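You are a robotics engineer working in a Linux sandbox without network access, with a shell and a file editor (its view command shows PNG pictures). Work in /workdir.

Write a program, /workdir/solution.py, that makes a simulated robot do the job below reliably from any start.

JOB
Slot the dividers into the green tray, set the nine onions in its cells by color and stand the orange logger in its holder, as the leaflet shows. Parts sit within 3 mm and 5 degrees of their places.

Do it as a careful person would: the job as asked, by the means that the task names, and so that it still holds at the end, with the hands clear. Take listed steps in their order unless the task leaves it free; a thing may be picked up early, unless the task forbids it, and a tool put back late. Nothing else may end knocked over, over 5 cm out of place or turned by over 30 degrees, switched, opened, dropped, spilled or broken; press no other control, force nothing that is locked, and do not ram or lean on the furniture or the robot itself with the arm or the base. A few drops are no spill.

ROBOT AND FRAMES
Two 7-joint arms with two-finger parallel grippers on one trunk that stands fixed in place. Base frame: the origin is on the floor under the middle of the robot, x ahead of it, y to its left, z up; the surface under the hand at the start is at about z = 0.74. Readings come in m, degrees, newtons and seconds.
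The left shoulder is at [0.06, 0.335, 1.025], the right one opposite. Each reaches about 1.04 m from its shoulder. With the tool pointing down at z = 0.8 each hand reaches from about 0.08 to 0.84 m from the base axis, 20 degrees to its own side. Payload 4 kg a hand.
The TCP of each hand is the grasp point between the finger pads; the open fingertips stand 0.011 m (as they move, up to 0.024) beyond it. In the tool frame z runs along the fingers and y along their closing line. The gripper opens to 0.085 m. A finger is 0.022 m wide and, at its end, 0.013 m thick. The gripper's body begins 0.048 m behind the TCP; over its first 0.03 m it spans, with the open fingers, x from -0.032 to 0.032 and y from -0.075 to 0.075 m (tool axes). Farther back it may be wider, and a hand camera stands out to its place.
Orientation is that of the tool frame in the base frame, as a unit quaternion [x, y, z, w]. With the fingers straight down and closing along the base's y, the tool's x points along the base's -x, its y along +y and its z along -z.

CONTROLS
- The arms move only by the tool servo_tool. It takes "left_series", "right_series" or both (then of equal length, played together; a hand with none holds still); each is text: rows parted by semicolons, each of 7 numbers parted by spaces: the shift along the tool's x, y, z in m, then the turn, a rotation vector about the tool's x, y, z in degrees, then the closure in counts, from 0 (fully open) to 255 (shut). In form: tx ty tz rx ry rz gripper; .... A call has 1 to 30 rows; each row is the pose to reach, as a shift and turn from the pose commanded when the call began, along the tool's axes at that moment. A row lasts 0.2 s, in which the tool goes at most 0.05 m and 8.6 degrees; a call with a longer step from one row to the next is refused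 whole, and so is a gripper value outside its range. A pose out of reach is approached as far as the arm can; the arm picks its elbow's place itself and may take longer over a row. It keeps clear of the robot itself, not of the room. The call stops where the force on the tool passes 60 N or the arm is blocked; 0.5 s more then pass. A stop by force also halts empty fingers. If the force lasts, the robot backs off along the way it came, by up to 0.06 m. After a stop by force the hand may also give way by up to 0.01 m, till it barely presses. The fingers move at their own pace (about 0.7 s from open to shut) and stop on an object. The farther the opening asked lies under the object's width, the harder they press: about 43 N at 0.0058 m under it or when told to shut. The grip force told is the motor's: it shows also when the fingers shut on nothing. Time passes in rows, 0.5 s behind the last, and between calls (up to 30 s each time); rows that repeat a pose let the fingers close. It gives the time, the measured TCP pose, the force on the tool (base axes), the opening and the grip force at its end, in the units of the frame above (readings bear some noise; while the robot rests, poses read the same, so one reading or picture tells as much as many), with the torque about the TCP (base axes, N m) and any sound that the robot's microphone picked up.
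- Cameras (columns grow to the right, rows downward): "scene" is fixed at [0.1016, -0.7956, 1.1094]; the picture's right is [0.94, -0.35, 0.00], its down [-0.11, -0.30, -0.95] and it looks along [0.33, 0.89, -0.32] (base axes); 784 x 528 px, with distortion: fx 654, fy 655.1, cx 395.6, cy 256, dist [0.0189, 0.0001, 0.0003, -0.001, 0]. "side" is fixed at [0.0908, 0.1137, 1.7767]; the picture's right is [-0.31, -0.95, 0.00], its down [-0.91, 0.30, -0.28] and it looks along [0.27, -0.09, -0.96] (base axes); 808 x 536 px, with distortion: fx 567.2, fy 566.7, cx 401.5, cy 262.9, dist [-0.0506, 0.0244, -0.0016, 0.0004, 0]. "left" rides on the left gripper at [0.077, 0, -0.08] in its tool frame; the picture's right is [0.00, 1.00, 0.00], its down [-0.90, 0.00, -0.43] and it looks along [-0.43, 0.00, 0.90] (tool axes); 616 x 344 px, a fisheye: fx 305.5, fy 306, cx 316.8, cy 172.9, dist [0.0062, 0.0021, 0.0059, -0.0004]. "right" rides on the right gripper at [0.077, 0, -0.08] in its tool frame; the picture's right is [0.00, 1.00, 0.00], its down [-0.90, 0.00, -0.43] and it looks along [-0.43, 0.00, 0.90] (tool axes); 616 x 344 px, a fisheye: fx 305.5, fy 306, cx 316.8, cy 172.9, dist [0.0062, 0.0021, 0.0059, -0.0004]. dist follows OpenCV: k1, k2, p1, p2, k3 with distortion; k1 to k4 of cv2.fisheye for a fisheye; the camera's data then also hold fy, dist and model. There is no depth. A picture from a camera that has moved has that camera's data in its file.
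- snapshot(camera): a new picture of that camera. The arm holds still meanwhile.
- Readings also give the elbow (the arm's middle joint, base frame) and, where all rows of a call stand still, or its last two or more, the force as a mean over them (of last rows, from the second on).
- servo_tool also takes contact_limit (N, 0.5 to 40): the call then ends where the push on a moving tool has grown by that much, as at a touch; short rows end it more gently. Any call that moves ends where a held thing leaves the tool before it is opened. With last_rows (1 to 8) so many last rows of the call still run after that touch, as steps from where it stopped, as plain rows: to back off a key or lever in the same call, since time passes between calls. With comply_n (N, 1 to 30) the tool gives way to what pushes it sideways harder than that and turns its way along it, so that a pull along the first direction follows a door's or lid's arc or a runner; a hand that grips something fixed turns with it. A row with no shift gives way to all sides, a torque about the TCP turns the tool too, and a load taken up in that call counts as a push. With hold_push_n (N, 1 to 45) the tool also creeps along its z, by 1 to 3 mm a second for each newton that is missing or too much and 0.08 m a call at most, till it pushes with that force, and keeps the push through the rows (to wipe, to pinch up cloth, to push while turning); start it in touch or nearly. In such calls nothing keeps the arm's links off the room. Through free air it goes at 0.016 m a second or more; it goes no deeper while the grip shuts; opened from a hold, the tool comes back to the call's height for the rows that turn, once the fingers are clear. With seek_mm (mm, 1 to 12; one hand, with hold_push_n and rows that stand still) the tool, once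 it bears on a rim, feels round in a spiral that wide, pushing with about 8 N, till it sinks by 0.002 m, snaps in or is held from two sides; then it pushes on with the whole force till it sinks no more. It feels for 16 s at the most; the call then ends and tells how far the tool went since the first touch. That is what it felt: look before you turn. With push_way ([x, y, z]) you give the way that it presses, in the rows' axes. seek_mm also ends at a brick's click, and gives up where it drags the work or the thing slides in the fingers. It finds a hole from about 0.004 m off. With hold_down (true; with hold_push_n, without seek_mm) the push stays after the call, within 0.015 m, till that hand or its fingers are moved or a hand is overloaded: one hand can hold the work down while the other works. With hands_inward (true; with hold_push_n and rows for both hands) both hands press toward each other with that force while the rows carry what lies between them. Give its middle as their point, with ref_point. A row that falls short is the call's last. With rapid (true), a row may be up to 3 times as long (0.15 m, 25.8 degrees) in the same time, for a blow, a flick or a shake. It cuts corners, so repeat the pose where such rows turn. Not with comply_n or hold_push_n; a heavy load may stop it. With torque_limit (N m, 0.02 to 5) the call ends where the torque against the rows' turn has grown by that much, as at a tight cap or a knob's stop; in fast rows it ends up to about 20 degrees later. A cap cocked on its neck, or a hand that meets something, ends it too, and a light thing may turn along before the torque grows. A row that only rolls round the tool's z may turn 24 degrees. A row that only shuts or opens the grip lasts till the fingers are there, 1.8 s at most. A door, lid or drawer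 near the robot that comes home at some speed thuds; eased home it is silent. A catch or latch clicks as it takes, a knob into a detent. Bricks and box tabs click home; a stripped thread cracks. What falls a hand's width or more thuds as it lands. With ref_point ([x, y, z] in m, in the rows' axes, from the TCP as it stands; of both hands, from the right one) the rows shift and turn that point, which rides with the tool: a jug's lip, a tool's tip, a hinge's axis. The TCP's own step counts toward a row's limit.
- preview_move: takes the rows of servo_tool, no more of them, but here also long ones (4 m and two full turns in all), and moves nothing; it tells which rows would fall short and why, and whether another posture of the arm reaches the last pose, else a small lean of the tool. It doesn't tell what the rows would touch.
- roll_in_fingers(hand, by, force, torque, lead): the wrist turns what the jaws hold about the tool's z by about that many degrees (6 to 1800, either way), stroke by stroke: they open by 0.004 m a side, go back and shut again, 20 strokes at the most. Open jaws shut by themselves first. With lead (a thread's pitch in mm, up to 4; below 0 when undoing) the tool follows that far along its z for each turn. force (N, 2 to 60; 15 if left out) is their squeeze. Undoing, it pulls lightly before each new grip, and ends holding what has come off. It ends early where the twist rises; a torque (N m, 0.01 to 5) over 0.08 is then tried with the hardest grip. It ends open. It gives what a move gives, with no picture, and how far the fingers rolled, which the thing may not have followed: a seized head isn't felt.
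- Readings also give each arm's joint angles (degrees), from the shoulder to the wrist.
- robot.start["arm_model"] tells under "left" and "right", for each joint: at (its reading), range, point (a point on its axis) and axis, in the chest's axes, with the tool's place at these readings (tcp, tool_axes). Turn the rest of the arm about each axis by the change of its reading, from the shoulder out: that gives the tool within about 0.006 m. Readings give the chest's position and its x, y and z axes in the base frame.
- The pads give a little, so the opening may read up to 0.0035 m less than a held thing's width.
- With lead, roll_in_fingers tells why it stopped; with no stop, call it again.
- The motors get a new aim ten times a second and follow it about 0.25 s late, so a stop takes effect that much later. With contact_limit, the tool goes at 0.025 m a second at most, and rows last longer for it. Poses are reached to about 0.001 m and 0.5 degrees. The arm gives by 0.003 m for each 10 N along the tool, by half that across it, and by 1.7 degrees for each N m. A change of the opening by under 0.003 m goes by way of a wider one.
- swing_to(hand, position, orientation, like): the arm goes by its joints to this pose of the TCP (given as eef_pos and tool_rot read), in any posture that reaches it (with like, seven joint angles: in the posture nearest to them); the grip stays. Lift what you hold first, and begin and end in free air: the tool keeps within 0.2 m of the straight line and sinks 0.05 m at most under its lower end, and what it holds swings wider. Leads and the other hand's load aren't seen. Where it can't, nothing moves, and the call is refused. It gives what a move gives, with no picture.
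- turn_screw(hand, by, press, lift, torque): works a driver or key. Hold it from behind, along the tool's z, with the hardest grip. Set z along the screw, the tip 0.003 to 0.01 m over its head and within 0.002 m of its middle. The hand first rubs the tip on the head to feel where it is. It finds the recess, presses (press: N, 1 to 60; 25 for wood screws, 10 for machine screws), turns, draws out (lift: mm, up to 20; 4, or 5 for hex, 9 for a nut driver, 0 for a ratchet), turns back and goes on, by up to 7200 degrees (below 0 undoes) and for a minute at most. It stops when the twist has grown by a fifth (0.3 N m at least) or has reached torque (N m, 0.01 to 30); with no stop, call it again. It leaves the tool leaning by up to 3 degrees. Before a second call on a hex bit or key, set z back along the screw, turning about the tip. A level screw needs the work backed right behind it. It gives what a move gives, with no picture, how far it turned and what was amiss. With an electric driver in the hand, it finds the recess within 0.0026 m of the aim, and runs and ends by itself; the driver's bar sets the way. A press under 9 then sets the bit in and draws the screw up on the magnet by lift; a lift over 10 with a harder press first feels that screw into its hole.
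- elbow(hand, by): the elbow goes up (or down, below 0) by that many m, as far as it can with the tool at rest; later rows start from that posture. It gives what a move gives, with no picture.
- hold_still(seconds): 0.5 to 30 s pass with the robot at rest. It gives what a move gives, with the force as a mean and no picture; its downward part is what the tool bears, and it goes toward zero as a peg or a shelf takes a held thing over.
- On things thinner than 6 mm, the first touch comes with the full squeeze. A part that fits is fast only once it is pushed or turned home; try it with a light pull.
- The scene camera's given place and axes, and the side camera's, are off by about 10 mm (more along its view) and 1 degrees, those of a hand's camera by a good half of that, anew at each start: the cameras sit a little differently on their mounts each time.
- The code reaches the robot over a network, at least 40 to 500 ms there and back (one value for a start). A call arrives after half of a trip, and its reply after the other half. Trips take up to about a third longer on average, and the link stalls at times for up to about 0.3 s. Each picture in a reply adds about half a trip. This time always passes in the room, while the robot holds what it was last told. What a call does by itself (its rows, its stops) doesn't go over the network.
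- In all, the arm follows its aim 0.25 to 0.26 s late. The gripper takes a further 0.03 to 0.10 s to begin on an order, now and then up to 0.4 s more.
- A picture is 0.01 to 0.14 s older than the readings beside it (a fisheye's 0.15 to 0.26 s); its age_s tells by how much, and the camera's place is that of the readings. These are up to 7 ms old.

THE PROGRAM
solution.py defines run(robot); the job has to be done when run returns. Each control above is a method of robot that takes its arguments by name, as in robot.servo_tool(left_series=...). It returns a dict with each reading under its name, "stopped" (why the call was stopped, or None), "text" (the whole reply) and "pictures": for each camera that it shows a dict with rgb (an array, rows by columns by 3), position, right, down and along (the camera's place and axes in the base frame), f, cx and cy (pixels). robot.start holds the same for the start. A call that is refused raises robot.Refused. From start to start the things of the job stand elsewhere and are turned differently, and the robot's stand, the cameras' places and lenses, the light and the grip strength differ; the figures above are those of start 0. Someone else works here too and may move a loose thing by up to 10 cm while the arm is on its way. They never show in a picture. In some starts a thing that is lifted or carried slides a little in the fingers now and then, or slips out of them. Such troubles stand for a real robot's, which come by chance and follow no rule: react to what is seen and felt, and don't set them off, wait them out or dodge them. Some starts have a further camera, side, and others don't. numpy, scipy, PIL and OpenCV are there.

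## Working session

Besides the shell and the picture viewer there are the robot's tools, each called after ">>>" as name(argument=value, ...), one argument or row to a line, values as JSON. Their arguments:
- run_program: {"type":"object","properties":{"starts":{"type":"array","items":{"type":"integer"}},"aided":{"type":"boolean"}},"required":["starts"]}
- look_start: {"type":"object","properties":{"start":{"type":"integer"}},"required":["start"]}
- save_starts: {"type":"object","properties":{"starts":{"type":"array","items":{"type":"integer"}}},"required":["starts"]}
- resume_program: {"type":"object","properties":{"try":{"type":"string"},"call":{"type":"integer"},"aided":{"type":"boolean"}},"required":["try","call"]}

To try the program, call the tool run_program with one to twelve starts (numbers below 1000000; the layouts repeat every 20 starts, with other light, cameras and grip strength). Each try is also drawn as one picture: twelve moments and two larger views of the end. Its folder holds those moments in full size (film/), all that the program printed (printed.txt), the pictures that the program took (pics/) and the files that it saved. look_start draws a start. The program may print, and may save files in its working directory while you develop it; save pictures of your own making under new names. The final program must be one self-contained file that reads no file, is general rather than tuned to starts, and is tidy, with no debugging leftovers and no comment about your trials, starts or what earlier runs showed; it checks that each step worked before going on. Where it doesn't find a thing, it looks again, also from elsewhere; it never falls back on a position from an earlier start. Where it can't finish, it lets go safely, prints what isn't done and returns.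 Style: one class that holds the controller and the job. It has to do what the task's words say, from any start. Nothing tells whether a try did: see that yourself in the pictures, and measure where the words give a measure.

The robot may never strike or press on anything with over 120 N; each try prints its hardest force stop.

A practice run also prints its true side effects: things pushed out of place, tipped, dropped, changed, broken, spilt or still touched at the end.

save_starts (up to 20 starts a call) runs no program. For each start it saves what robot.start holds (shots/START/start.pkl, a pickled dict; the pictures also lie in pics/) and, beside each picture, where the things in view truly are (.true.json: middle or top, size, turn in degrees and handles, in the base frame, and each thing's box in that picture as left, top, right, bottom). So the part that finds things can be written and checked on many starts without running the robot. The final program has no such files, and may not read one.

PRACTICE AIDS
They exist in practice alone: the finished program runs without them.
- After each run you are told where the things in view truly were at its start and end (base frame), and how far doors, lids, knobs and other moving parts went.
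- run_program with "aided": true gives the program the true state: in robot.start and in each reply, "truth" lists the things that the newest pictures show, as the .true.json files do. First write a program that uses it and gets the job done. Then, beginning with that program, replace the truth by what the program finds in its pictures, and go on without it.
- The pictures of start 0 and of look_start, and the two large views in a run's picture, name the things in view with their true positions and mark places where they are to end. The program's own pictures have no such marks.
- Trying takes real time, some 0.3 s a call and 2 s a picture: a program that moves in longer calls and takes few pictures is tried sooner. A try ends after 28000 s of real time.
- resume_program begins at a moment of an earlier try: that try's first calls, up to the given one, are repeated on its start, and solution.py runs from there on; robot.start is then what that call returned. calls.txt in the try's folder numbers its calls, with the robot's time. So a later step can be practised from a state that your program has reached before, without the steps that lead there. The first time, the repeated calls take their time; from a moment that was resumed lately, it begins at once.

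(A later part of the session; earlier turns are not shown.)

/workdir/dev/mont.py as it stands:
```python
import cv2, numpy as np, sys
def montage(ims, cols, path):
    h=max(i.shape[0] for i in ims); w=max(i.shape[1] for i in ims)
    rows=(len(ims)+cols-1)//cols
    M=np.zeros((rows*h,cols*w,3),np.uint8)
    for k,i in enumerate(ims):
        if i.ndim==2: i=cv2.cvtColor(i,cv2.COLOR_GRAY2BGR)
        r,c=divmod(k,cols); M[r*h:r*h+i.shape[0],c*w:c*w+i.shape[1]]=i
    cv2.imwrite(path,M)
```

View /workdir/view/side0.png

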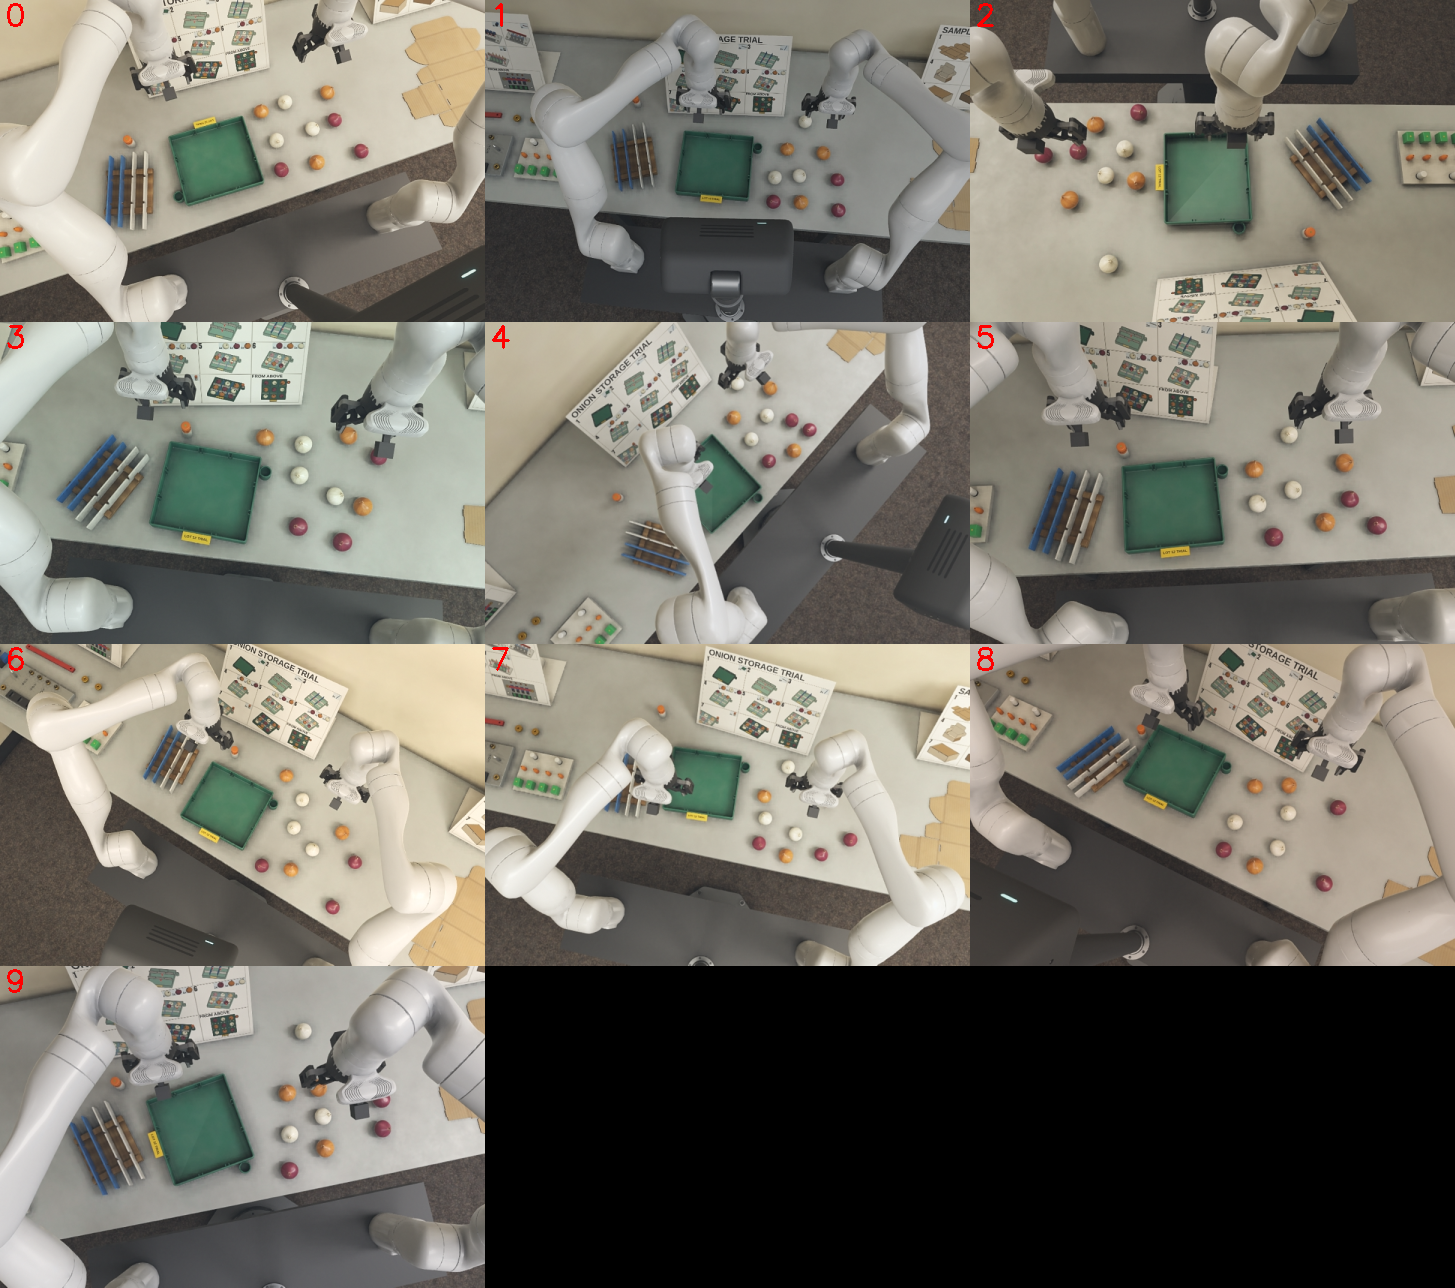

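View /workdir/view/scene0.png

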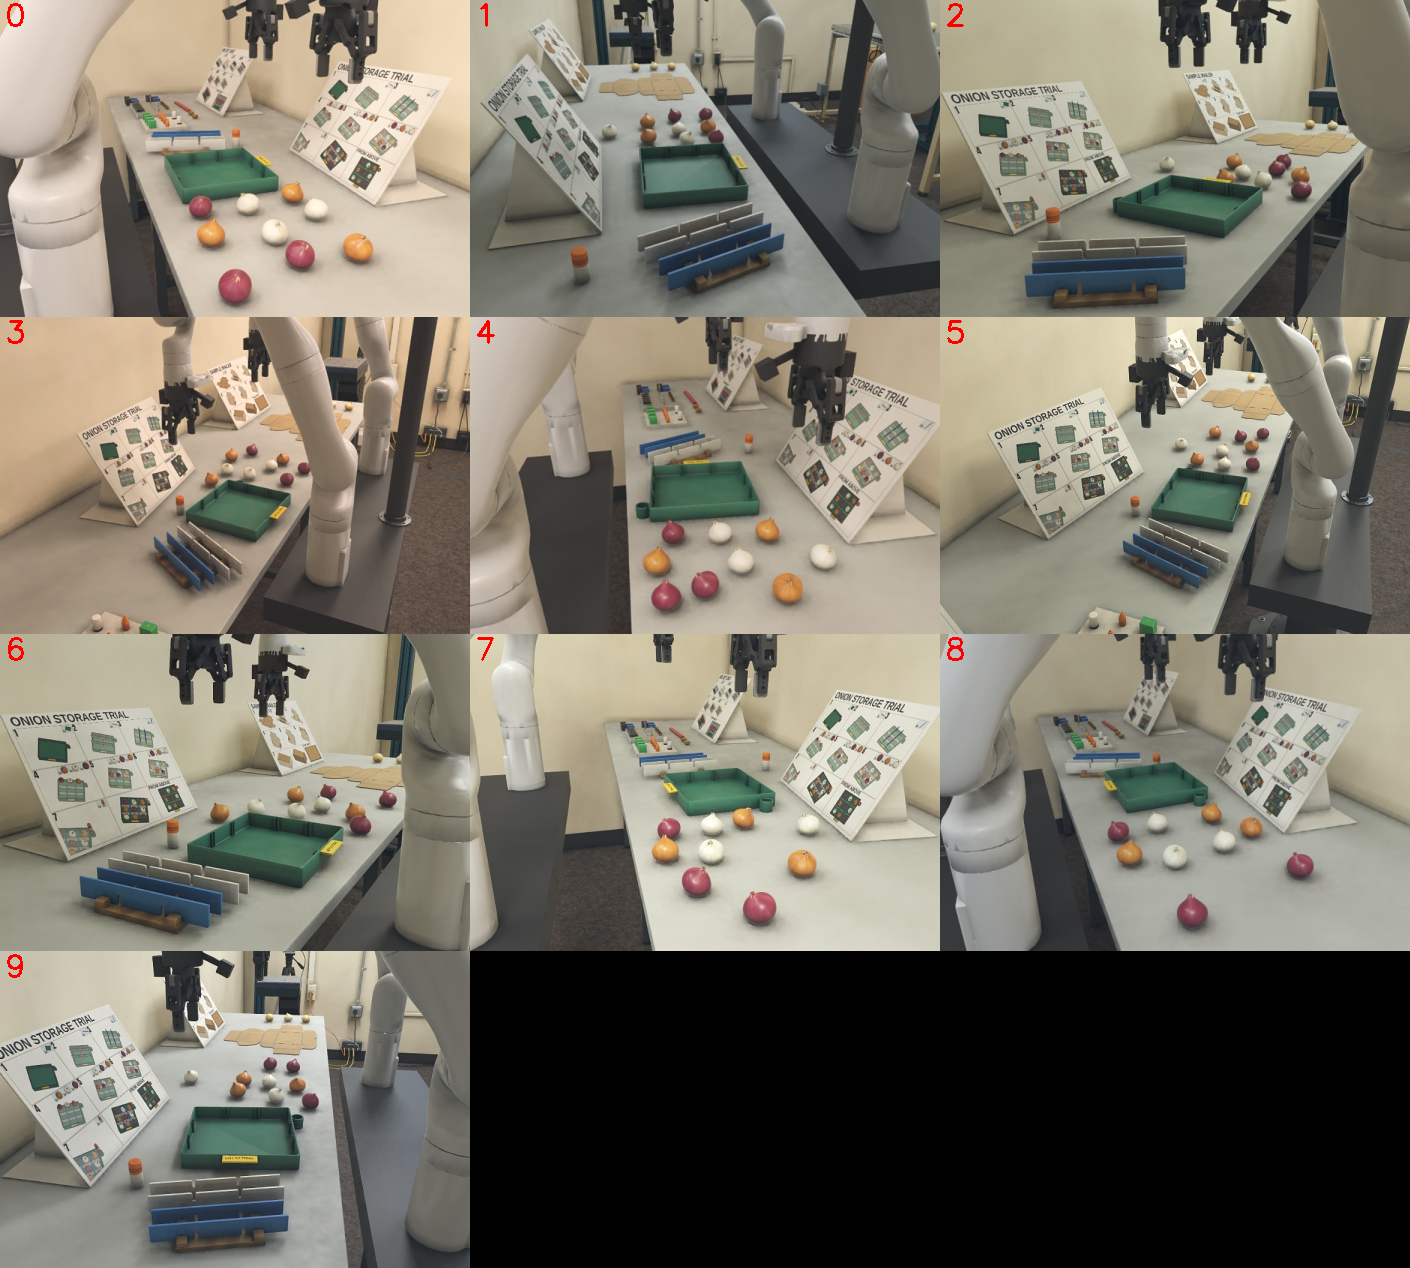

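```bash
cd /workdir; cat > dev/base.py <<'E'
import numpy as np, cv2, time, pickle
from scipy.spatial.transform import Rotation as Rot
DOWN = np.diag([-1.0, 1.0, -1.0])
def tool_down(yaw=0.0, pitch=0.0):
    return Rot.from_euler('z', yaw, degrees=True).as_matrix() @ Rot.from_euler('y', -pitch, degrees=True).as_matrix() @ DOWN
class Base:
    def __init__(self, robot):
        self.robot = robot; self.state = robot.start
        self.grip = {'left': 0, 'right': 0}; self.log = []
    def pose(self, hand):
        return np.array(self.state[hand + '_eef_pos'], float), Rot.from_quat(self.state[hand + '_tool_rot']).as_matrix()
    def move(self, hand, p, R=None, grip=None, step=0.04, turn=7.5, **kw):
        p0, R0 = self.pose(hand)
        if R is None: R = R0
        if grip is not None: self.grip[hand] = grip
        d = R0.T @ (np.array(p) - p0); r = Rot.from_matrix(R0.T @ R).as_rotvec(degrees=True)
        n = int(max(1, np.ceil(np.linalg.norm(d) / step), np.ceil(np.linalg.norm(r) / turn)))
        rows = '; '.join(' '.join('%.5f' % v for v in np.r_[d * k / n, r * k / n]) + ' %d' % self.grip[hand] for k in range(1, n + 1))
        t=time.time()
        self.state = self.robot.servo_tool(**{hand + '_series': rows}, **kw)
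        s=self.state
        print('move', hand, np.round(p,4), '->', s[hand + '_eef_pos'], s[hand+'_wrist_force'], s[hand+'_finger_gap'], s['stopped'], list(s.get('pictures',{})), 'clock', s['clock'], 'dt %.1f'%(time.time()-t))
        return s
    def snap(self, cam, tag=''):
        s = self.robot.snapshot(camera=cam)
        pic = s['pictures'][cam]
        self.log.append((tag, cam, pic, {k: v for k, v in self.state.items() if k not in ('pictures',)}, s.get('truth')))
        return pic
    def dump(self):
        pickle.dump(self.log, open('log.pkl', 'wb'))
E
cat dev/base.py > solution.py; cat >> solution.py <<'E'
def run(robot):
    b = Base(robot)
    T = robot.start['truth']
    print([t['name'] for t in T])
    s = b.move('left', [0.35, 0.40, 1.05], tool_down())
    print(s['text'])
    lf = [t for t in T if t['name']=='leaflet'][0]
    c = np.array(lf['centre']); yaw = lf['yaw'] + 90
    fw = np.array([np.cos(np.radians(yaw)), np.sin(np.radians(yaw)), 0]); sd = np.array([-fw[1], fw[0], 0])
    R = tool_down(yaw, 35)
    along = R @ np.array([-0.43, 0, 0.90]); up = np.cross(along, sd)
    if up[2] < 0: up = -up
    c = c - 0.02*fw
    for dist, u, v in [(0.30,0,0.03),(0.2,0.14,0.09),(0.2,0,0.09),(0.2,-0.14,0.09),(0.2,-0.14,0.0),(0.2,0,0.0),(0.2,0.14,0.0),(0.2,0.14,-0.07),(0.2,0,-0.07),(0.2,-0.14,-0.07)]:
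        cam = c - along * dist + sd * u + up * v
        p = cam - R @ np.array([0.077, 0, -0.08])
        b.move('right', p, R)
        b.snap('right')
    s = robot.snapshot(camera='scene'); print(s.keys(), s['text'])
    b.dump()
E
```

```text
(no output)
```

>>> run_program(
  starts=[0],
  aided=true,
)

```text
start 0: the program ran to its end; ended at 24 s after 22 calls; force stops 0; side effects: none; picture: runs/002_start0/film.png
truly, at the start (base frame, m): trial tray middle [0.398, 0.107, 0.758], turned 88.0 degrees; white divider middle [0.374, 0.356, 0.766], turned -16.0 degrees; blue divider middle [0.393, 0.426, 0.766], turned -16.0 degrees; white divider middle [0.364, 0.322, 0.766], turned -16.0 degrees; blue divider middle [0.383, 0.391, 0.766], turned -16.0 degrees; humidity logger middle [0.528, 0.33, 0.769], turned 43.0 degrees; small white onion middle [0.386, -0.232, 0.761], turned -94.0 degrees; small brown onion middle [0.49, -0.328, 0.762], turned -83.0 degrees; small red onion middle [0.292, -0.09, 0.761], turned -109.0 degrees; small brown onion middle [0.496, -0.097, 0.762], turned -11.0 degrees; small red onion middle [0.267, -0.35, 0.761], turned -101.0 degrees; small white onion middle [0.502, -0.182, 0.761], turned 119.0 degrees; small red onion middle [0.392, -0.312, 0.761], turned -81.0 degrees; small white onion middle [0.386, -0.109, 0.761], turned 173.0 degrees; small brown onion middle [0.278, -0.202, 0.762], turned 48.0 degrees; leaflet middle [0.752, 0.022, 0.873], turned -93.0 degrees
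truly, at the end (base frame, m): trial tray middle [0.398, 0.107, 0.758], turned 88.0 degrees; white divider middle [0.374, 0.356, 0.766], turned -16.0 degrees; blue divider middle [0.393, 0.426, 0.766], turned -16.0 degrees; white divider middle [0.364, 0.322, 0.766], turned -16.0 degrees; blue divider middle [0.383, 0.391, 0.766], turned -16.0 degrees; humidity logger middle [0.528, 0.33, 0.769], turned 43.0 degrees; small white onion middle [0.386, -0.232, 0.761], turned -94.0 degrees; small brown onion middle [0.49, -0.328, 0.762], turned -83.0 degrees; small red onion middle [0.292, -0.09, 0.761], turned -109.0 degrees; small brown onion middle [0.496, -0.097, 0.762], turned -11.0 degrees; small red onion middle [0.267, -0.35, 0.761], turned -101.0 degrees; small white onion middle [0.502, -0.182, 0.761], turned 119.0 degrees; small red onion middle [0.392, -0.312, 0.761], turned -81.0 degrees; small white onion middle [0.386, -0.109, 0.761], turned 173.0 degrees; small brown onion middle [0.278, -0.202, 0.762], turned 48.0 degrees; leaflet middle [0.752, 0.022, 0.873], turned -93.0 degrees
['trial tray', 'white divider', 'blue divider', 'white divider', 'blue divider', 'humidity logger', 'small white onion', 'small brown onion', 'small red onion', 'small brown onion', 'small red onion', 'small white onion', 'small red onion', 'small white onion', 'small brown onion', 'leaflet']
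move left [0.35 0.4  1.05] -> [0.3523, 0.4018, 1.0488] [-0.3, -0.2, 0.1] 0.0851 None [] clock 3.3 dt 2.9
clock: 3.3
left_eef_pos: [0.3523, 0.4018, 1.0488]
left_tool_rot: [0.0, 1.0, -0.001, 0.002]
left_wrist_force: [-0.3, -0.2, 0.1]
left_moment: [-0.02, -0.02, 0.02]
left_finger_gap: 0.0851
left_gripper_force: 0.1
left_joint angles: [-90.5, 15.1, -91.1, 104.8, 15.4, 75.8, 175.5]
left_elbow: [0.0485, 0.4317, 1.4321]
right_eef_pos: [0.4908, -0.2332, 1.0313]
right_tool_rot: [0.001, 1.0, 0.0, 0.0]
right_wrist_force: [-0.2, -0.7, 0.4]
right_moment: [-0.01, -0.01, -0.01]
right_finger_gap: 0.0853
right_gripper_force: 0.1
right_joint angles: [-26.1, 32.1, -64.3, 84.5, 29.0, 81.4, 140.9]
right_elbow: [0.2542, -0.4317, 1.3832]
left joints allow a turn about the tool's z of: [60.0, -360.0]
chest position: [-0.0001, 0.0002, 1.0248]
chest axes: [[1.0, 0.0, 0.0], [0.0, 1.0, 0.0], [0.0, 0.0, 1.0]]
move right [0.5954 0.0302 1.0249] -> [0.5933, 0.0293, 1.0203] [0.1, 0.4, -0.9] 0.0853 None [] clock 5.5 dt 2.0
move right [0.7188 0.1639 1.0279] -> [0.7143, 0.1561, 1.0348] [0.3, 0.0, 0.5] 0.0853 None [] clock 7.8 dt 2.4
move right [0.7115 0.0241 1.0279] -> [0.7128, 0.0297, 1.0246] [1.0, 0.2, -0.2] 0.0853 None [] clock 10.6 dt 2.4
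move right [ 0.7042 -0.1157  1.0279] -> [0.7027, -0.1181, 1.0263] [0.8, -0.2, 0.2] 0.0853 None [] clock 12.3 dt 1.7
move right [ 0.6601 -0.1134  0.9498] -> [0.659, -0.1128, 0.9511] [0.8, 0.7, -0.6] 0.0853 None [] clock 14.7 dt 2.1
move right [0.6674 0.0264 0.9498] -> [0.6702, 0.0265, 0.9506] [-0.2, 0.8, -0.5] 0.0853 None [] clock 16.3 dt 1.7
move right [0.6747 0.1662 0.9498] -> [0.6732, 0.1648, 0.951] [0.3, 0.4, -0.7] 0.0853 None [] clock 18.6 dt 1.8
move right [0.6404 0.168  0.889 ] -> [0.6427, 0.169, 0.8885] [-0.1, 0.4, -0.5] 0.0853 None [] clock 19.8 dt 0.9
move right [0.6331 0.0282 0.889 ] -> [0.6308, 0.0272, 0.8895] [0.3, 1.0, -0.3] 0.0853 None [] clock 22.2 dt 2.0
move right [ 0.6258 -0.1116  0.889 ] -> [0.6254, -0.1128, 0.8865] [0.4, -0.3, 1.0] 0.0853 None [] clock 23.8 dt 1.5
dict_keys(['stopped', 'text', 'taken', 'truth', 'pictures']) taken
```

```bash
cd /workdir; ls runs/002_start0 runs/002_start0/*/; cat runs/002_start0/calls.txt | cut -c1-200 | head; cd dev; python3 -c "
from mont import *
import pickle
L=pickle.load(open('../runs/002_start0/log.pkl','rb'))
ims=[cv2.rotate(l[2]['rgb'][...,::-1],cv2.ROTATE_180) for l in L]
montage(ims,3,'../view/a.png')
"
```

```text
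runs/002_start0:
calls.txt
film
film.png
log.pkl
pics
printed.txt
solution.py

runs/002_start0/film/:
00_0s.png
01_6s.png
02_6s.png
03_11s.png
04_11s.png
05_16s.png
06_16s.png
07_22s.png
08_22s.png
09_24s.png
10_24s.png
11_24s.png

runs/002_start0/pics/:
000_left.json
000_left.png
000_right.json
000_right.png
000_scene.json
000_scene.png
000_side.json
000_side.png
004_right.json
004_right.png
006_right.json
006_right.png
009_right.json
009_right.png
011_right.json
011_right.png
013_right.json
013_right.png
016_right.json
016_right.png
018_right.json
018_right.png
020_right.json
020_right.png
023_right.json
023_right.png
025_right.json
025_right.png
026_scene.json
026_scene.png
1 3.3 s servo_tool
2 5.5 s servo_tool
3 5.6 s snapshot
4 7.8 s servo_tool
5 7.9 s snapshot
6 10.6 s servo_tool
7 10.7 s snapshot
8 12.3 s servo_tool
9 12.4 s snapshot
10 14.7 s servo_tool
```

View /workdir/view/a.png

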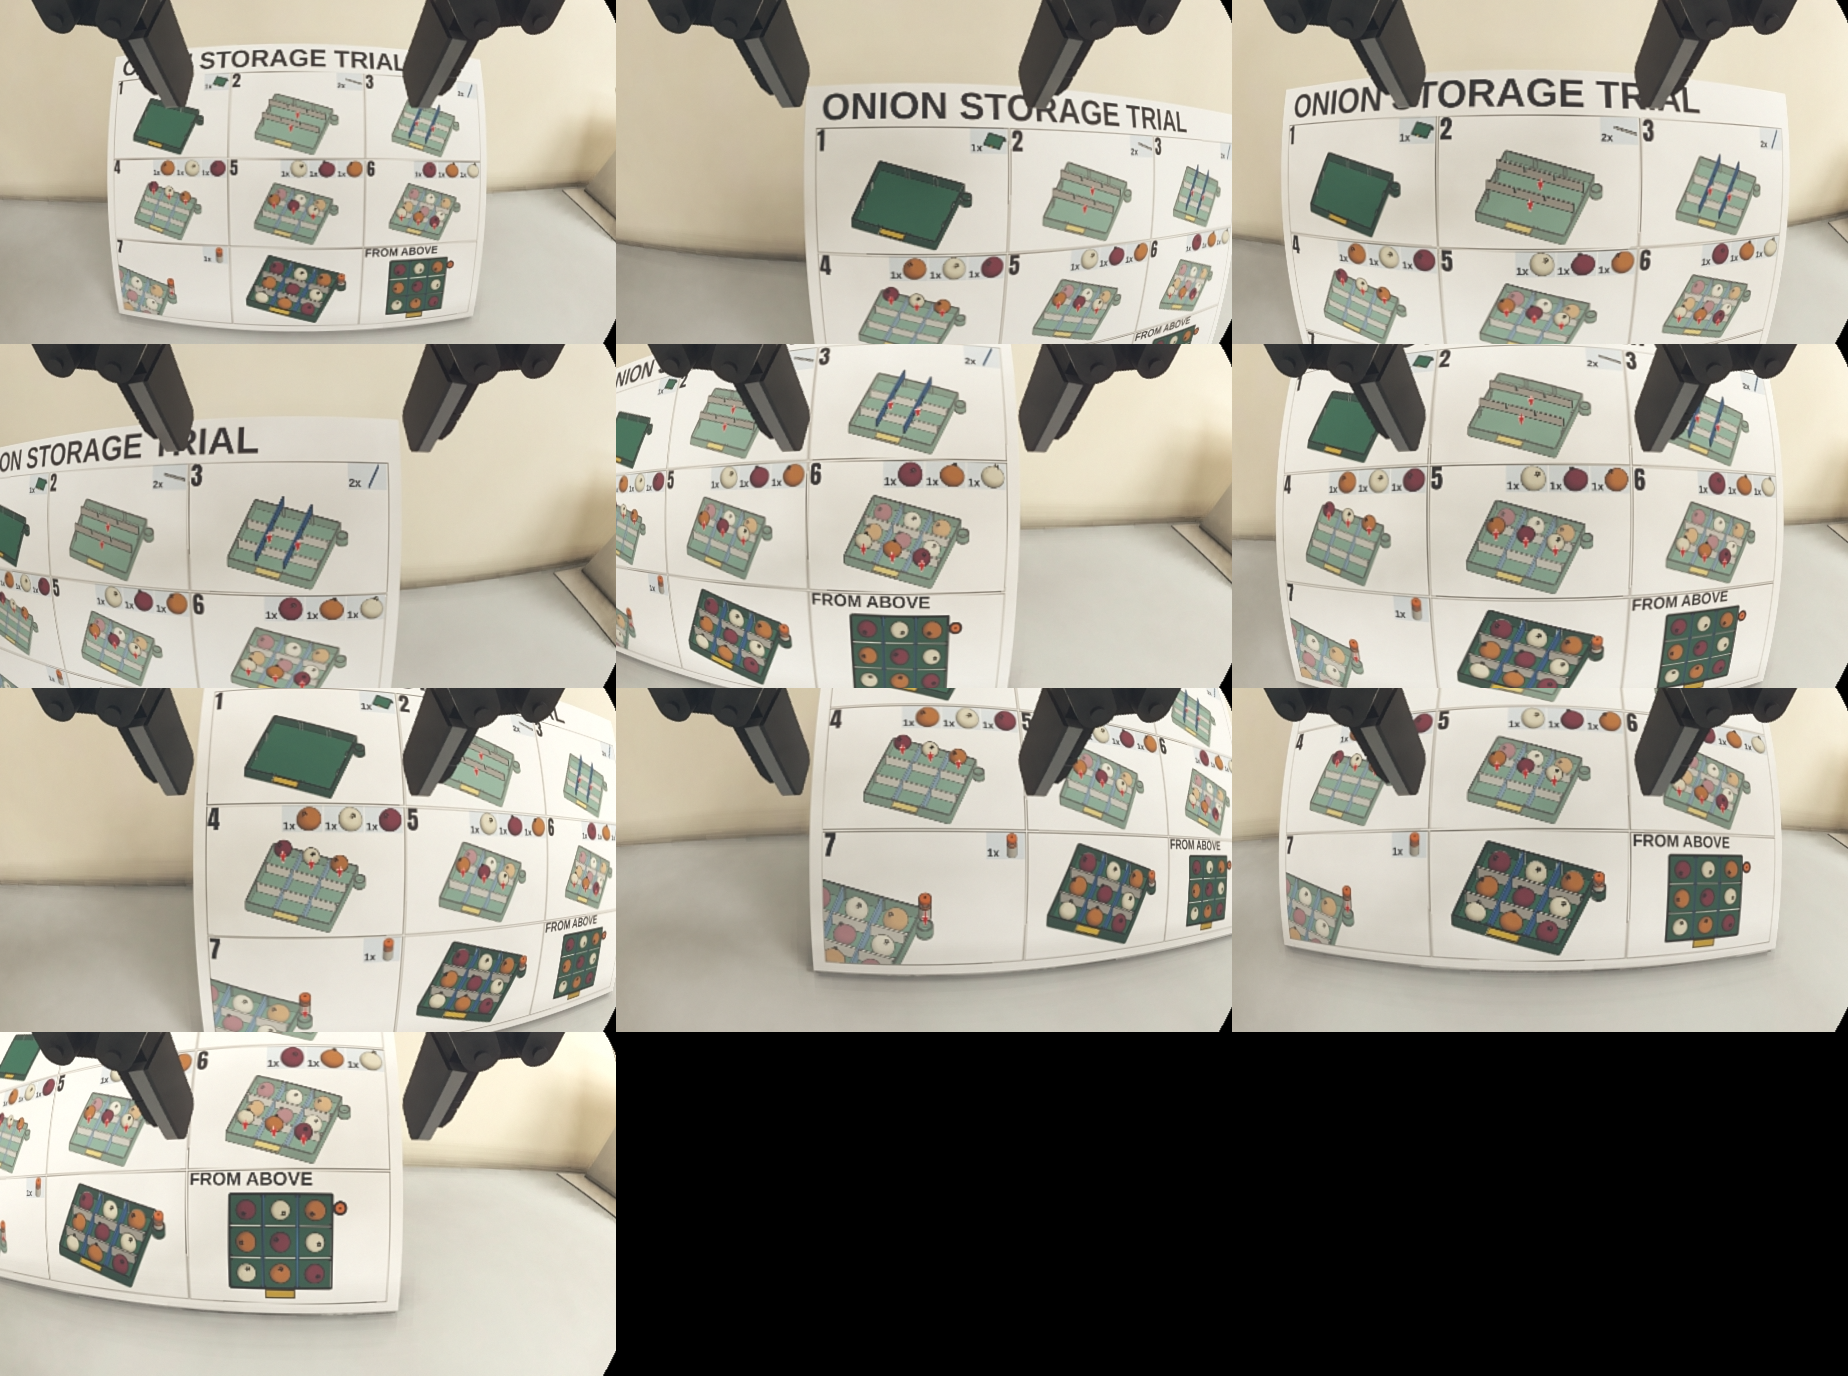

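View /workdir/runs/002_start0/film.png

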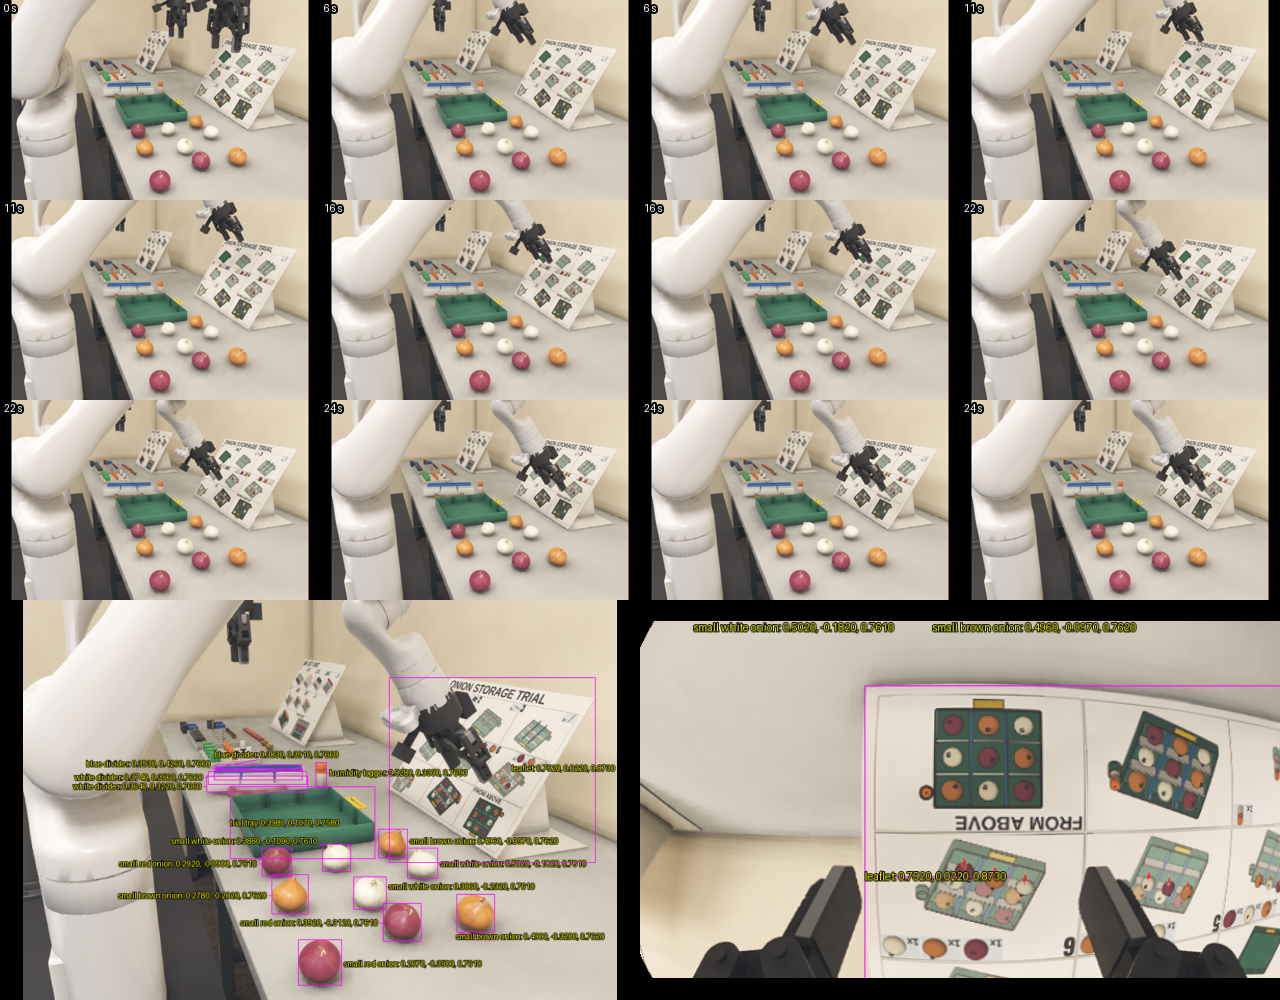

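```bash
cd /workdir/dev; python3 -c "
from mont import *
import pickle
L=pickle.load(open('../runs/002_start0/log.pkl','rb'))
ref=cv2.rotate(L[9][2]['rgb'][...,::-1],cv2.ROTATE_180)
for part in range(2):
  ims=[]
  for s in range(part*10,part*10+10):
    for cam in ['left','right']:
        i=cv2.imread(f'../shots/{s}/pics/000_{cam}.png'); i=cv2.rotate(i,cv2.ROTATE_180)[:250].copy()
        cv2.putText(i,str(s),(5,25),0,1,(0,0,255),2); ims.append(i)
  montage(ims,3,f'../view/h{part}.png')
"
```

```text
(no output)
```

View /workdir/view/h0.png

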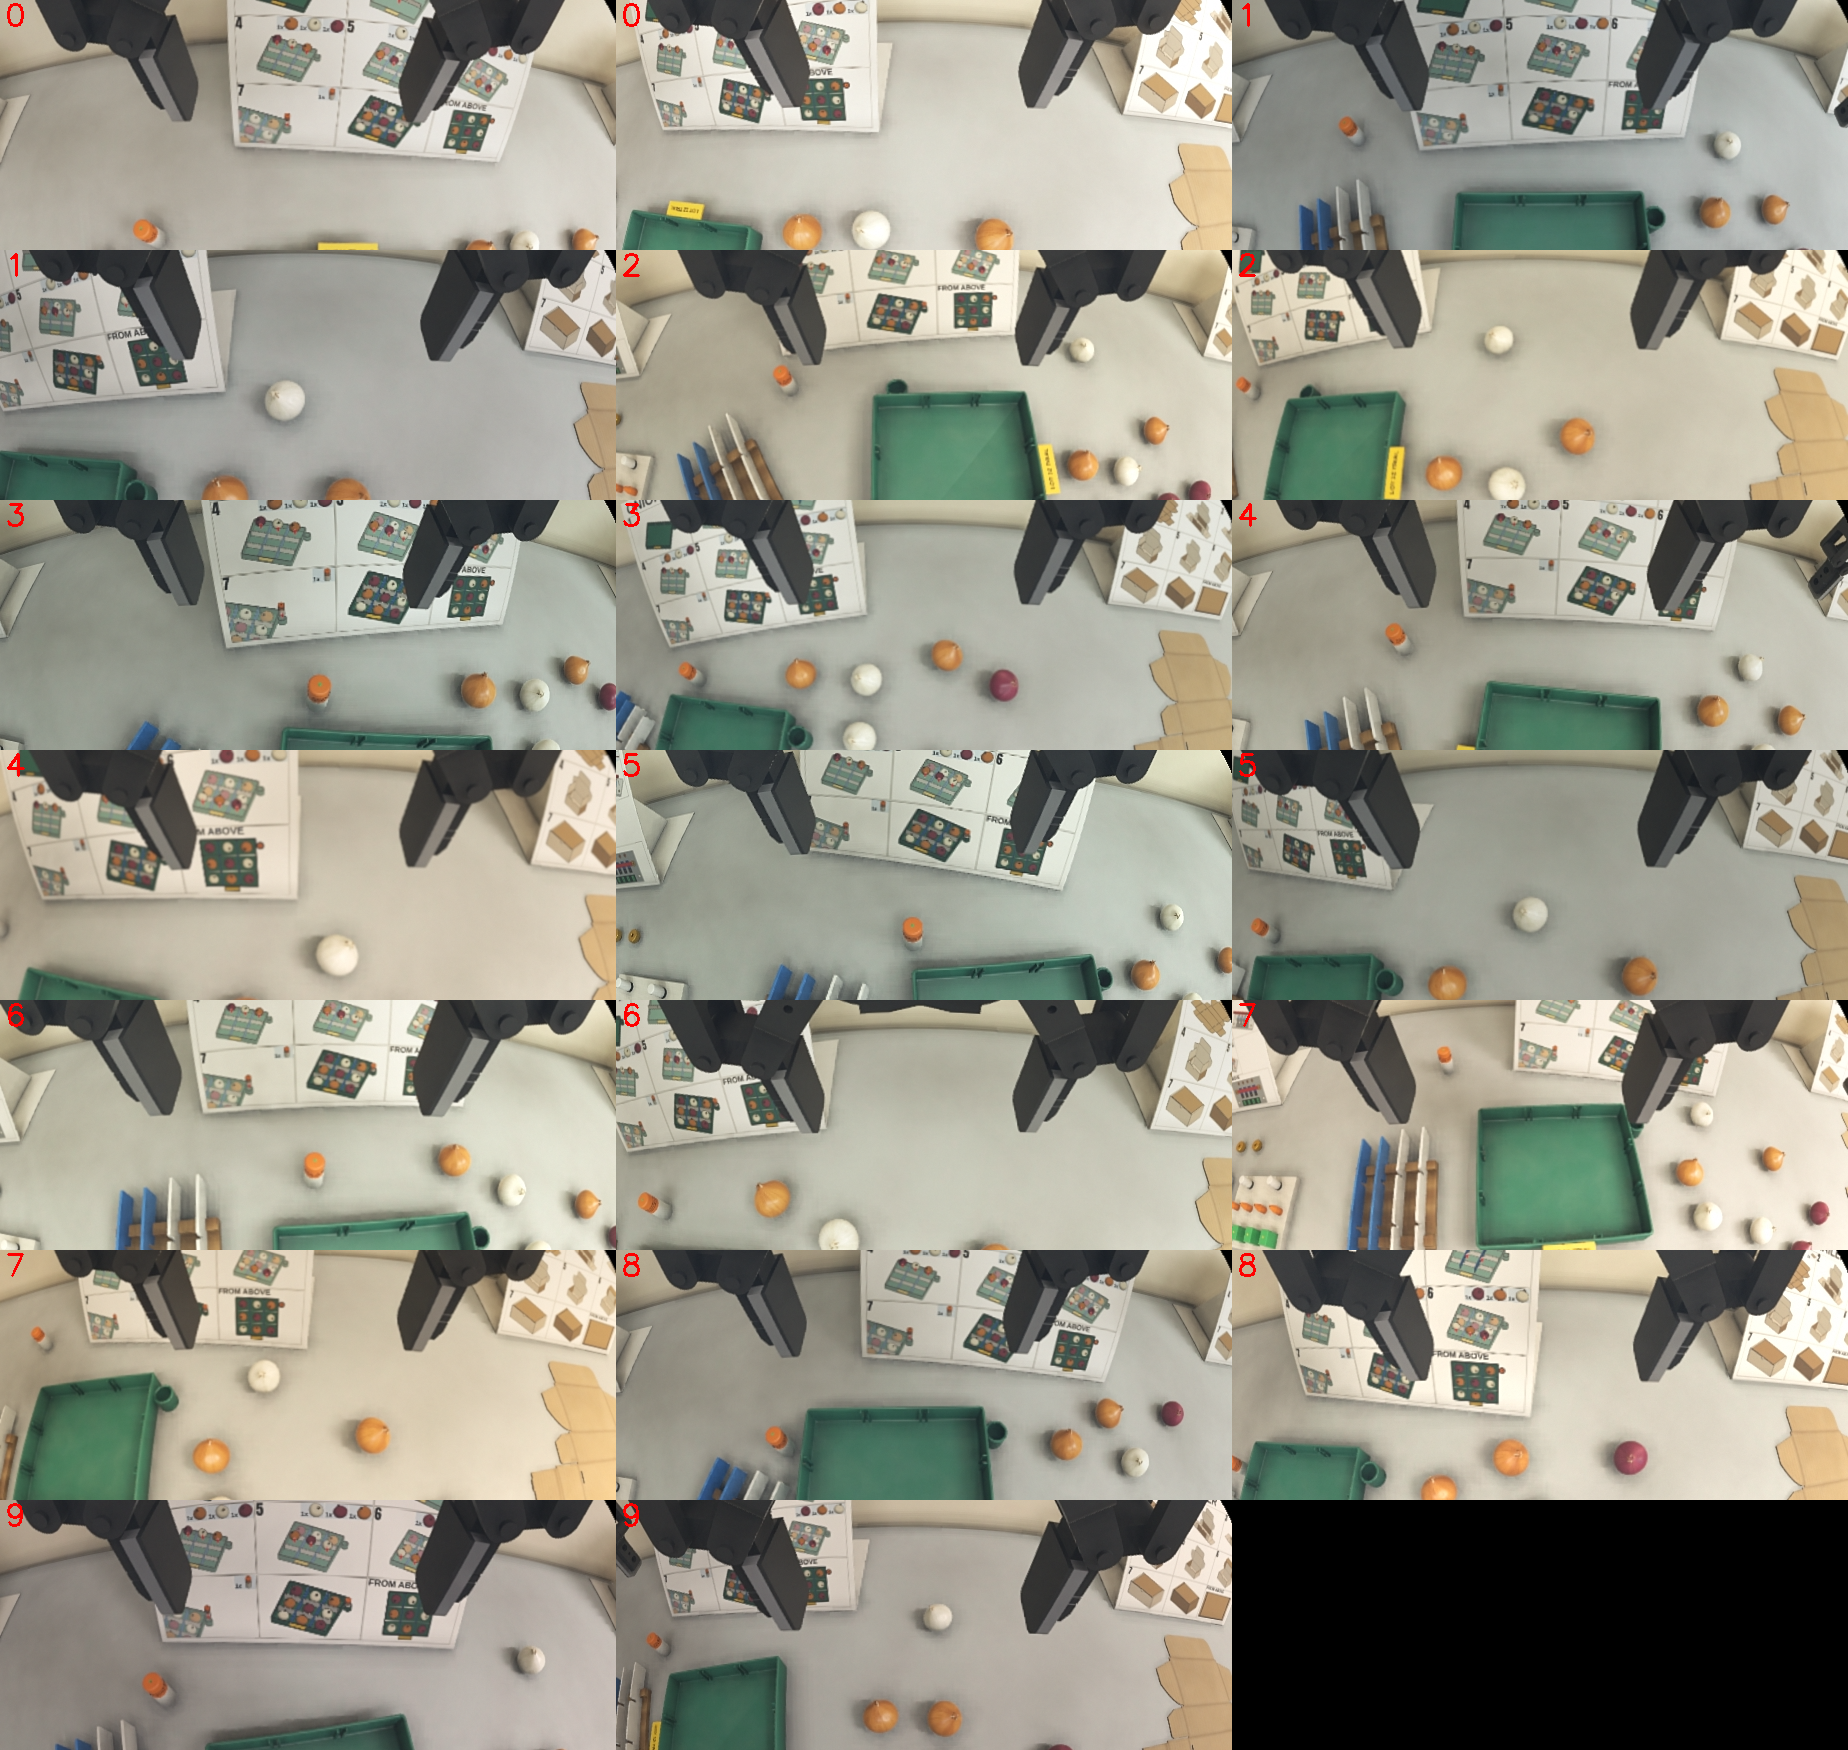

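```bash
cd /workdir; cat > dev/base.py <<'E'
import numpy as np, cv2, time, pickle
from scipy.spatial.transform import Rotation as Rot
DOWN = np.diag([-1.0, 1.0, -1.0])
def rz(a): return Rot.from_euler('z', a, degrees=True).as_matrix()
def tool_down(yaw=0.0, pitch=0.0):
    return rz(yaw) @ Rot.from_euler('y', -pitch, degrees=True).as_matrix() @ DOWN
class Base:
    def __init__(self, robot):
        self.robot = robot; self.state = robot.start
        self.grip = {'left': 0, 'right': 0}; self.log = []
        self.cmd = {h: self.pose(h) for h in ('left','right')}
    def pose(self, hand):
        return np.array(self.state[hand + '_eef_pos'], float), Rot.from_quat(self.state[hand + '_tool_rot']).as_matrix()
    def move(self, hand, p=None, R=None, grip=None, step=0.04, turn=7.5, hold=2, **kw):
        p0, R0 = self.cmd[hand]
        if R is None: R = R0
        if p is None: p = p0
        if grip is not None: self.grip[hand] = grip
        d = R0.T @ (np.array(p) - p0); r = Rot.from_matrix(R0.T @ R).as_rotvec(degrees=True)
        n = int(max(1, np.ceil(np.linalg.norm(d) / step), np.ceil(np.linalg.norm(r) / turn)))
        rows = '; '.join(' '.join('%.6f' % v for v in np.r_[d * min(k,n) / n, r * min(k,n) / n]) + ' %d' % self.grip[hand] for k in range(1, min(30,n + hold)+1))
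        t=time.time()
        self.state = self.robot.servo_tool(**{hand + '_series': rows}, **kw)
        s=self.state
        self.cmd[hand]=(np.array(p,float),R)
        pm,Rm=self.pose(hand)
        print('move', hand, np.round(p,4), 'err mm', np.round((pm-p)*1000,1), 'deg', np.round(Rot.from_matrix(Rm@R.T).as_rotvec(degrees=True),2), 'F', s[hand+'_wrist_force'], s[hand+'_finger_gap'], s['stopped'], 'clock', s['clock'], 'J', s[hand+'_joint angles'], s.get(hand+' joints allow a turn about the tool\'s z of'))
        if s['stopped']: self.cmd[hand]=(pm,Rm)
        return s
    def look(self, hand, target, dist, yaw=0, pitch=0, **kw):
        R = tool_down(yaw, pitch)
        along = R @ np.array([-0.43, 0, 0.903])
        p = np.array(target) - along * dist - R @ np.array([0.077, 0, -0.08])
        self.move(hand, p, R, **kw)
        return self.snap(hand)
    def snap(self, cam, tag=''):
        s = self.robot.snapshot(camera=cam)
        pic = s['pictures'][cam]
        self.log.append((tag, cam, pic, {k: v for k, v in self.state.items() if k not in ('pictures',)}, s.get('truth')))
        return pic
    def dump(self):
        pickle.dump(self.log, open('log.pkl', 'wb'))
E
cat dev/base.py > solution.py; cat >> solution.py <<'E'
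def run(robot):
    b = Base(robot)
    T = robot.start['truth']
    tr = [t for t in T if t['name']=='trial tray'][0]
    c = np.array(tr['centre'])
    b.look('left', c, 0.33, 0, -25)
    b.move('left', hold=3)
    b.move('left', hold=3)
    for dx,dy in [(0.07,0.08),(0.07,-0.08),(-0.07,-0.08),(-0.07,0.08)]:
        b.look('left', c+[dx,dy,0], 0.17, 0, -25)
    b.look('left', c+[0.11,0.04,0], 0.14, 0, 15)
    b.look('left', c+[0.11,-0.04,0], 0.14, 0, 15)
    b.look('left', c+[0.035,-0.13,0], 0.14, -70, 15)
    b.look('left', c+[-0.08,0.135,0.01], 0.15, 70, 5)
    b.look('left', c+[0.035,0.12,0.0], 0.15, 70, 15)
    b.look('left', [0.37,0.36,0.77], 0.25, 70, 15)
    b.look('left', [0.364,0.322,0.77], 0.16, 74, 25)
    b.look('left', [0.38,0.37,0.77], 0.25, 74, -25)
    b.look('left', [0.38,0.37,0.77], 0.25, -16, -25)
    b.look('left', [0.47,0.34,0.77], 0.15, -16, -25)
    b.look('left', [0.528,0.33,0.77], 0.16, -16, 25)
    b.move('left', b.cmd['left'][0]+[0,0,0.1])
    b.look('left', [0.38,0.37,0.77], 0.3, -60, 0)
    b.look('left', [0.393,0.426,0.77], 0.18, -106, 25)
    b.move('left', b.cmd['left'][0]+[0,0,0.1])
    b.look('right', [0.39,-0.23,0.76], 0.2, 0, 15)
    b.look('right', [0.39,-0.23,0.76], 0.2, 0, -25)
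    print(b.state['text'])
    b.dump()
E
```

```text
(no output)
```

>>> run_program(
  starts=[0],
  aided=true,
)

```text
start 0: the program ran to its end; ended at 54 s after 44 calls; force stops 0; side effects: none; picture: runs/003_start0/film.png
truly, at the start (base frame, m): trial tray middle [0.398, 0.107, 0.758], turned 88.0 degrees; white divider middle [0.374, 0.356, 0.766], turned -16.0 degrees; blue divider middle [0.393, 0.426, 0.766], turned -16.0 degrees; white divider middle [0.364, 0.322, 0.766], turned -16.0 degrees; blue divider middle [0.383, 0.391, 0.766], turned -16.0 degrees; humidity logger middle [0.528, 0.33, 0.769], turned 43.0 degrees; small white onion middle [0.386, -0.232, 0.761], turned -94.0 degrees; small brown onion middle [0.49, -0.328, 0.762], turned -83.0 degrees; small red onion middle [0.292, -0.09, 0.761], turned -109.0 degrees; small brown onion middle [0.496, -0.097, 0.762], turned -11.0 degrees; small red onion middle [0.267, -0.35, 0.761], turned -101.0 degrees; small white onion middle [0.502, -0.182, 0.761], turned 119.0 degrees; small red onion middle [0.392, -0.312, 0.761], turned -81.0 degrees; small white onion middle [0.386, -0.109, 0.761], turned 173.0 degrees; small brown onion middle [0.278, -0.202, 0.762], turned 48.0 degrees; leaflet middle [0.752, 0.022, 0.873], turned -93.0 degrees
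truly, at the end (base frame, m): trial tray middle [0.398, 0.107, 0.758], turned 88.0 degrees; white divider middle [0.374, 0.356, 0.766], turned -16.0 degrees; blue divider middle [0.393, 0.426, 0.766], turned -16.0 degrees; white divider middle [0.364, 0.322, 0.766], turned -16.0 degrees; blue divider middle [0.383, 0.391, 0.766], turned -16.0 degrees; humidity logger middle [0.528, 0.33, 0.769], turned 43.0 degrees; small white onion middle [0.386, -0.232, 0.761], turned -94.0 degrees; small brown onion middle [0.49, -0.328, 0.762], turned -83.0 degrees; small red onion middle [0.292, -0.09, 0.761], turned -109.0 degrees; small brown onion middle [0.496, -0.097, 0.762], turned -11.0 degrees; small red onion middle [0.267, -0.35, 0.761], turned -101.0 degrees; small white onion middle [0.502, -0.182, 0.761], turned 119.0 degrees; small red onion middle [0.392, -0.312, 0.761], turned -81.0 degrees; small white onion middle [0.386, -0.109, 0.761], turned 173.0 degrees; small brown onion middle [0.278, -0.202, 0.762], turned 48.0 degrees; wooden comb stand middle [0.379, 0.374, 0.75], turned -106.0 degrees
-0.12  0.04] F [-0.4, 0.0, 0.3] 0.0851 None clock 37.0 J [-26.6, 40.0, -44.4, 92.9, 26.4, 84.5, 170.4] [40.0, -360.0]
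move left [0.5034 0.3304 0.815 ] err mm [0.9 0.3 0.6] deg [-0.24 -0.12  0.15] F [-0.1, -0.5, 0.4] 0.0851 None clock 39.0 J [-17.4, 58.3, -41.8, 76.9, 34.3, 84.2, 166.8] [30.0, -360.0]
move left [0.5089 0.3355 0.8319] err mm [-0.4  1.1  0.7] deg [ 0.04  0.15 -0.01] F [0.5, 0.2, 0.5] 0.0851 None clock 41.7 J [-32.1, 32.1, -33.1, 126.7, 74.7, 7.8, 129.7] [50.0, -360.0]
move left [0.5089 0.3355 0.9319] err mm [-3.3  0.7 -1.7] deg [0.01 0.15 0.1 ] F [-0.6, 0.2, -0.4] 0.0851 None clock 43.6 J [-57.5, 30.1, -68.9, 119.6, 47.6, 30.8, 155.7] [40.0, -360.0]
move left [0.354  0.415  0.9609] err mm [-1.5  0.7 -1.1] deg [-0.11 -0.2  -0.  ] F [-0.6, -0.4, -0.1] 0.0851 None clock 46.2 J [-62.9, 70.2, -121.8, 116.6, 56.9, 106.8, 175.6] [0.0, -360.0]
move left [0.4027 0.4599 0.8446] err mm [-43.6 -37.9 102. ] deg [22.59  2.99 39.95] F [-0.2, 0.2, -0.8] 0.0851 None clock 47.3 J [-58.0, 81.4, -129.9, 116.1, 60.2, 117.5, 175.6] [0.0, -360.0]
move left [0.4027 0.4599 0.9446] err mm [-29.5 -71.4  82.4] deg [22.43  2.53 40.48] F [0.4, -0.4, 0.3] 0.0851 None clock 48.7 J [-53.7, 70.2, -131.6, 105.9, 54.2, 117.6, 174.9] [0.0, -360.0]
move right [ 0.3553 -0.23    0.8548] err mm [ 1.3 -1.   0.4] deg [0.1  0.05 0.13] F [-0.2, -0.6, -0.3] 0.0853 None clock 51.1 J [-10.5, 18.2, -41.9, 138.8, 55.4, 23.3, 100.7] [360.0, -100.0]
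move right [ 0.4244 -0.23    0.855 ] err mm [-0.5 -0.7 -0.2] deg [-0.11 -0.04  0.02] F [0.4, 0.2, -0.6] 0.0853 None clock 53.5 J [-17.8, 52.5, -52.6, 90.7, 27.7, 78.7, 138.7] [360.0, -70.0]
clock: 53.5
left_eef_pos: [0.3731, 0.3889, 1.0265]
left_tool_rot: [0.536, 0.844, -0.02, 0.018]
left_wrist_force: [-0.3, 0.4, -1.1]
left_mean force: [-0.18, -0.15, -0.15]
left_moment: [0.01, 0.0, -0.03]
left_finger_gap: 0.0851
left_gripper_force: 0.1
left_joint angles: [-53.8, 70.3, -131.6, 105.9, 54.2, 117.6, 174.9]
left_elbow: [0.2777, 0.6589, 1.1698]
right_eef_pos: [0.4239, -0.2307, 0.8548]
right_tool_rot: [0.0, 0.976, -0.001, -0.216]
right_wrist_force: [0.4, 0.2, -0.6]
right_mean force: [0.42, -0.16, 0.68]
right_moment: [-0.01, -0.02, 0.0]
right_finger_gap: 0.0853
right_gripper_force: 0.1
right_joint angles: [-17.8, 52.5, -52.6, 90.7, 27.7, 78.7, 138.7]
right_elbow: [0.3722, -0.4371, 1.2835]
right joints allow a turn about the tool's z of: [360.0, -70.0]
chest position: [-0.0001, 0.0002, 1.0248]
chest axes: [[1.0, 0.0, 0.0], [0.0, 1.0, 0.0], [0.0, 0.0, 1.0]]
```

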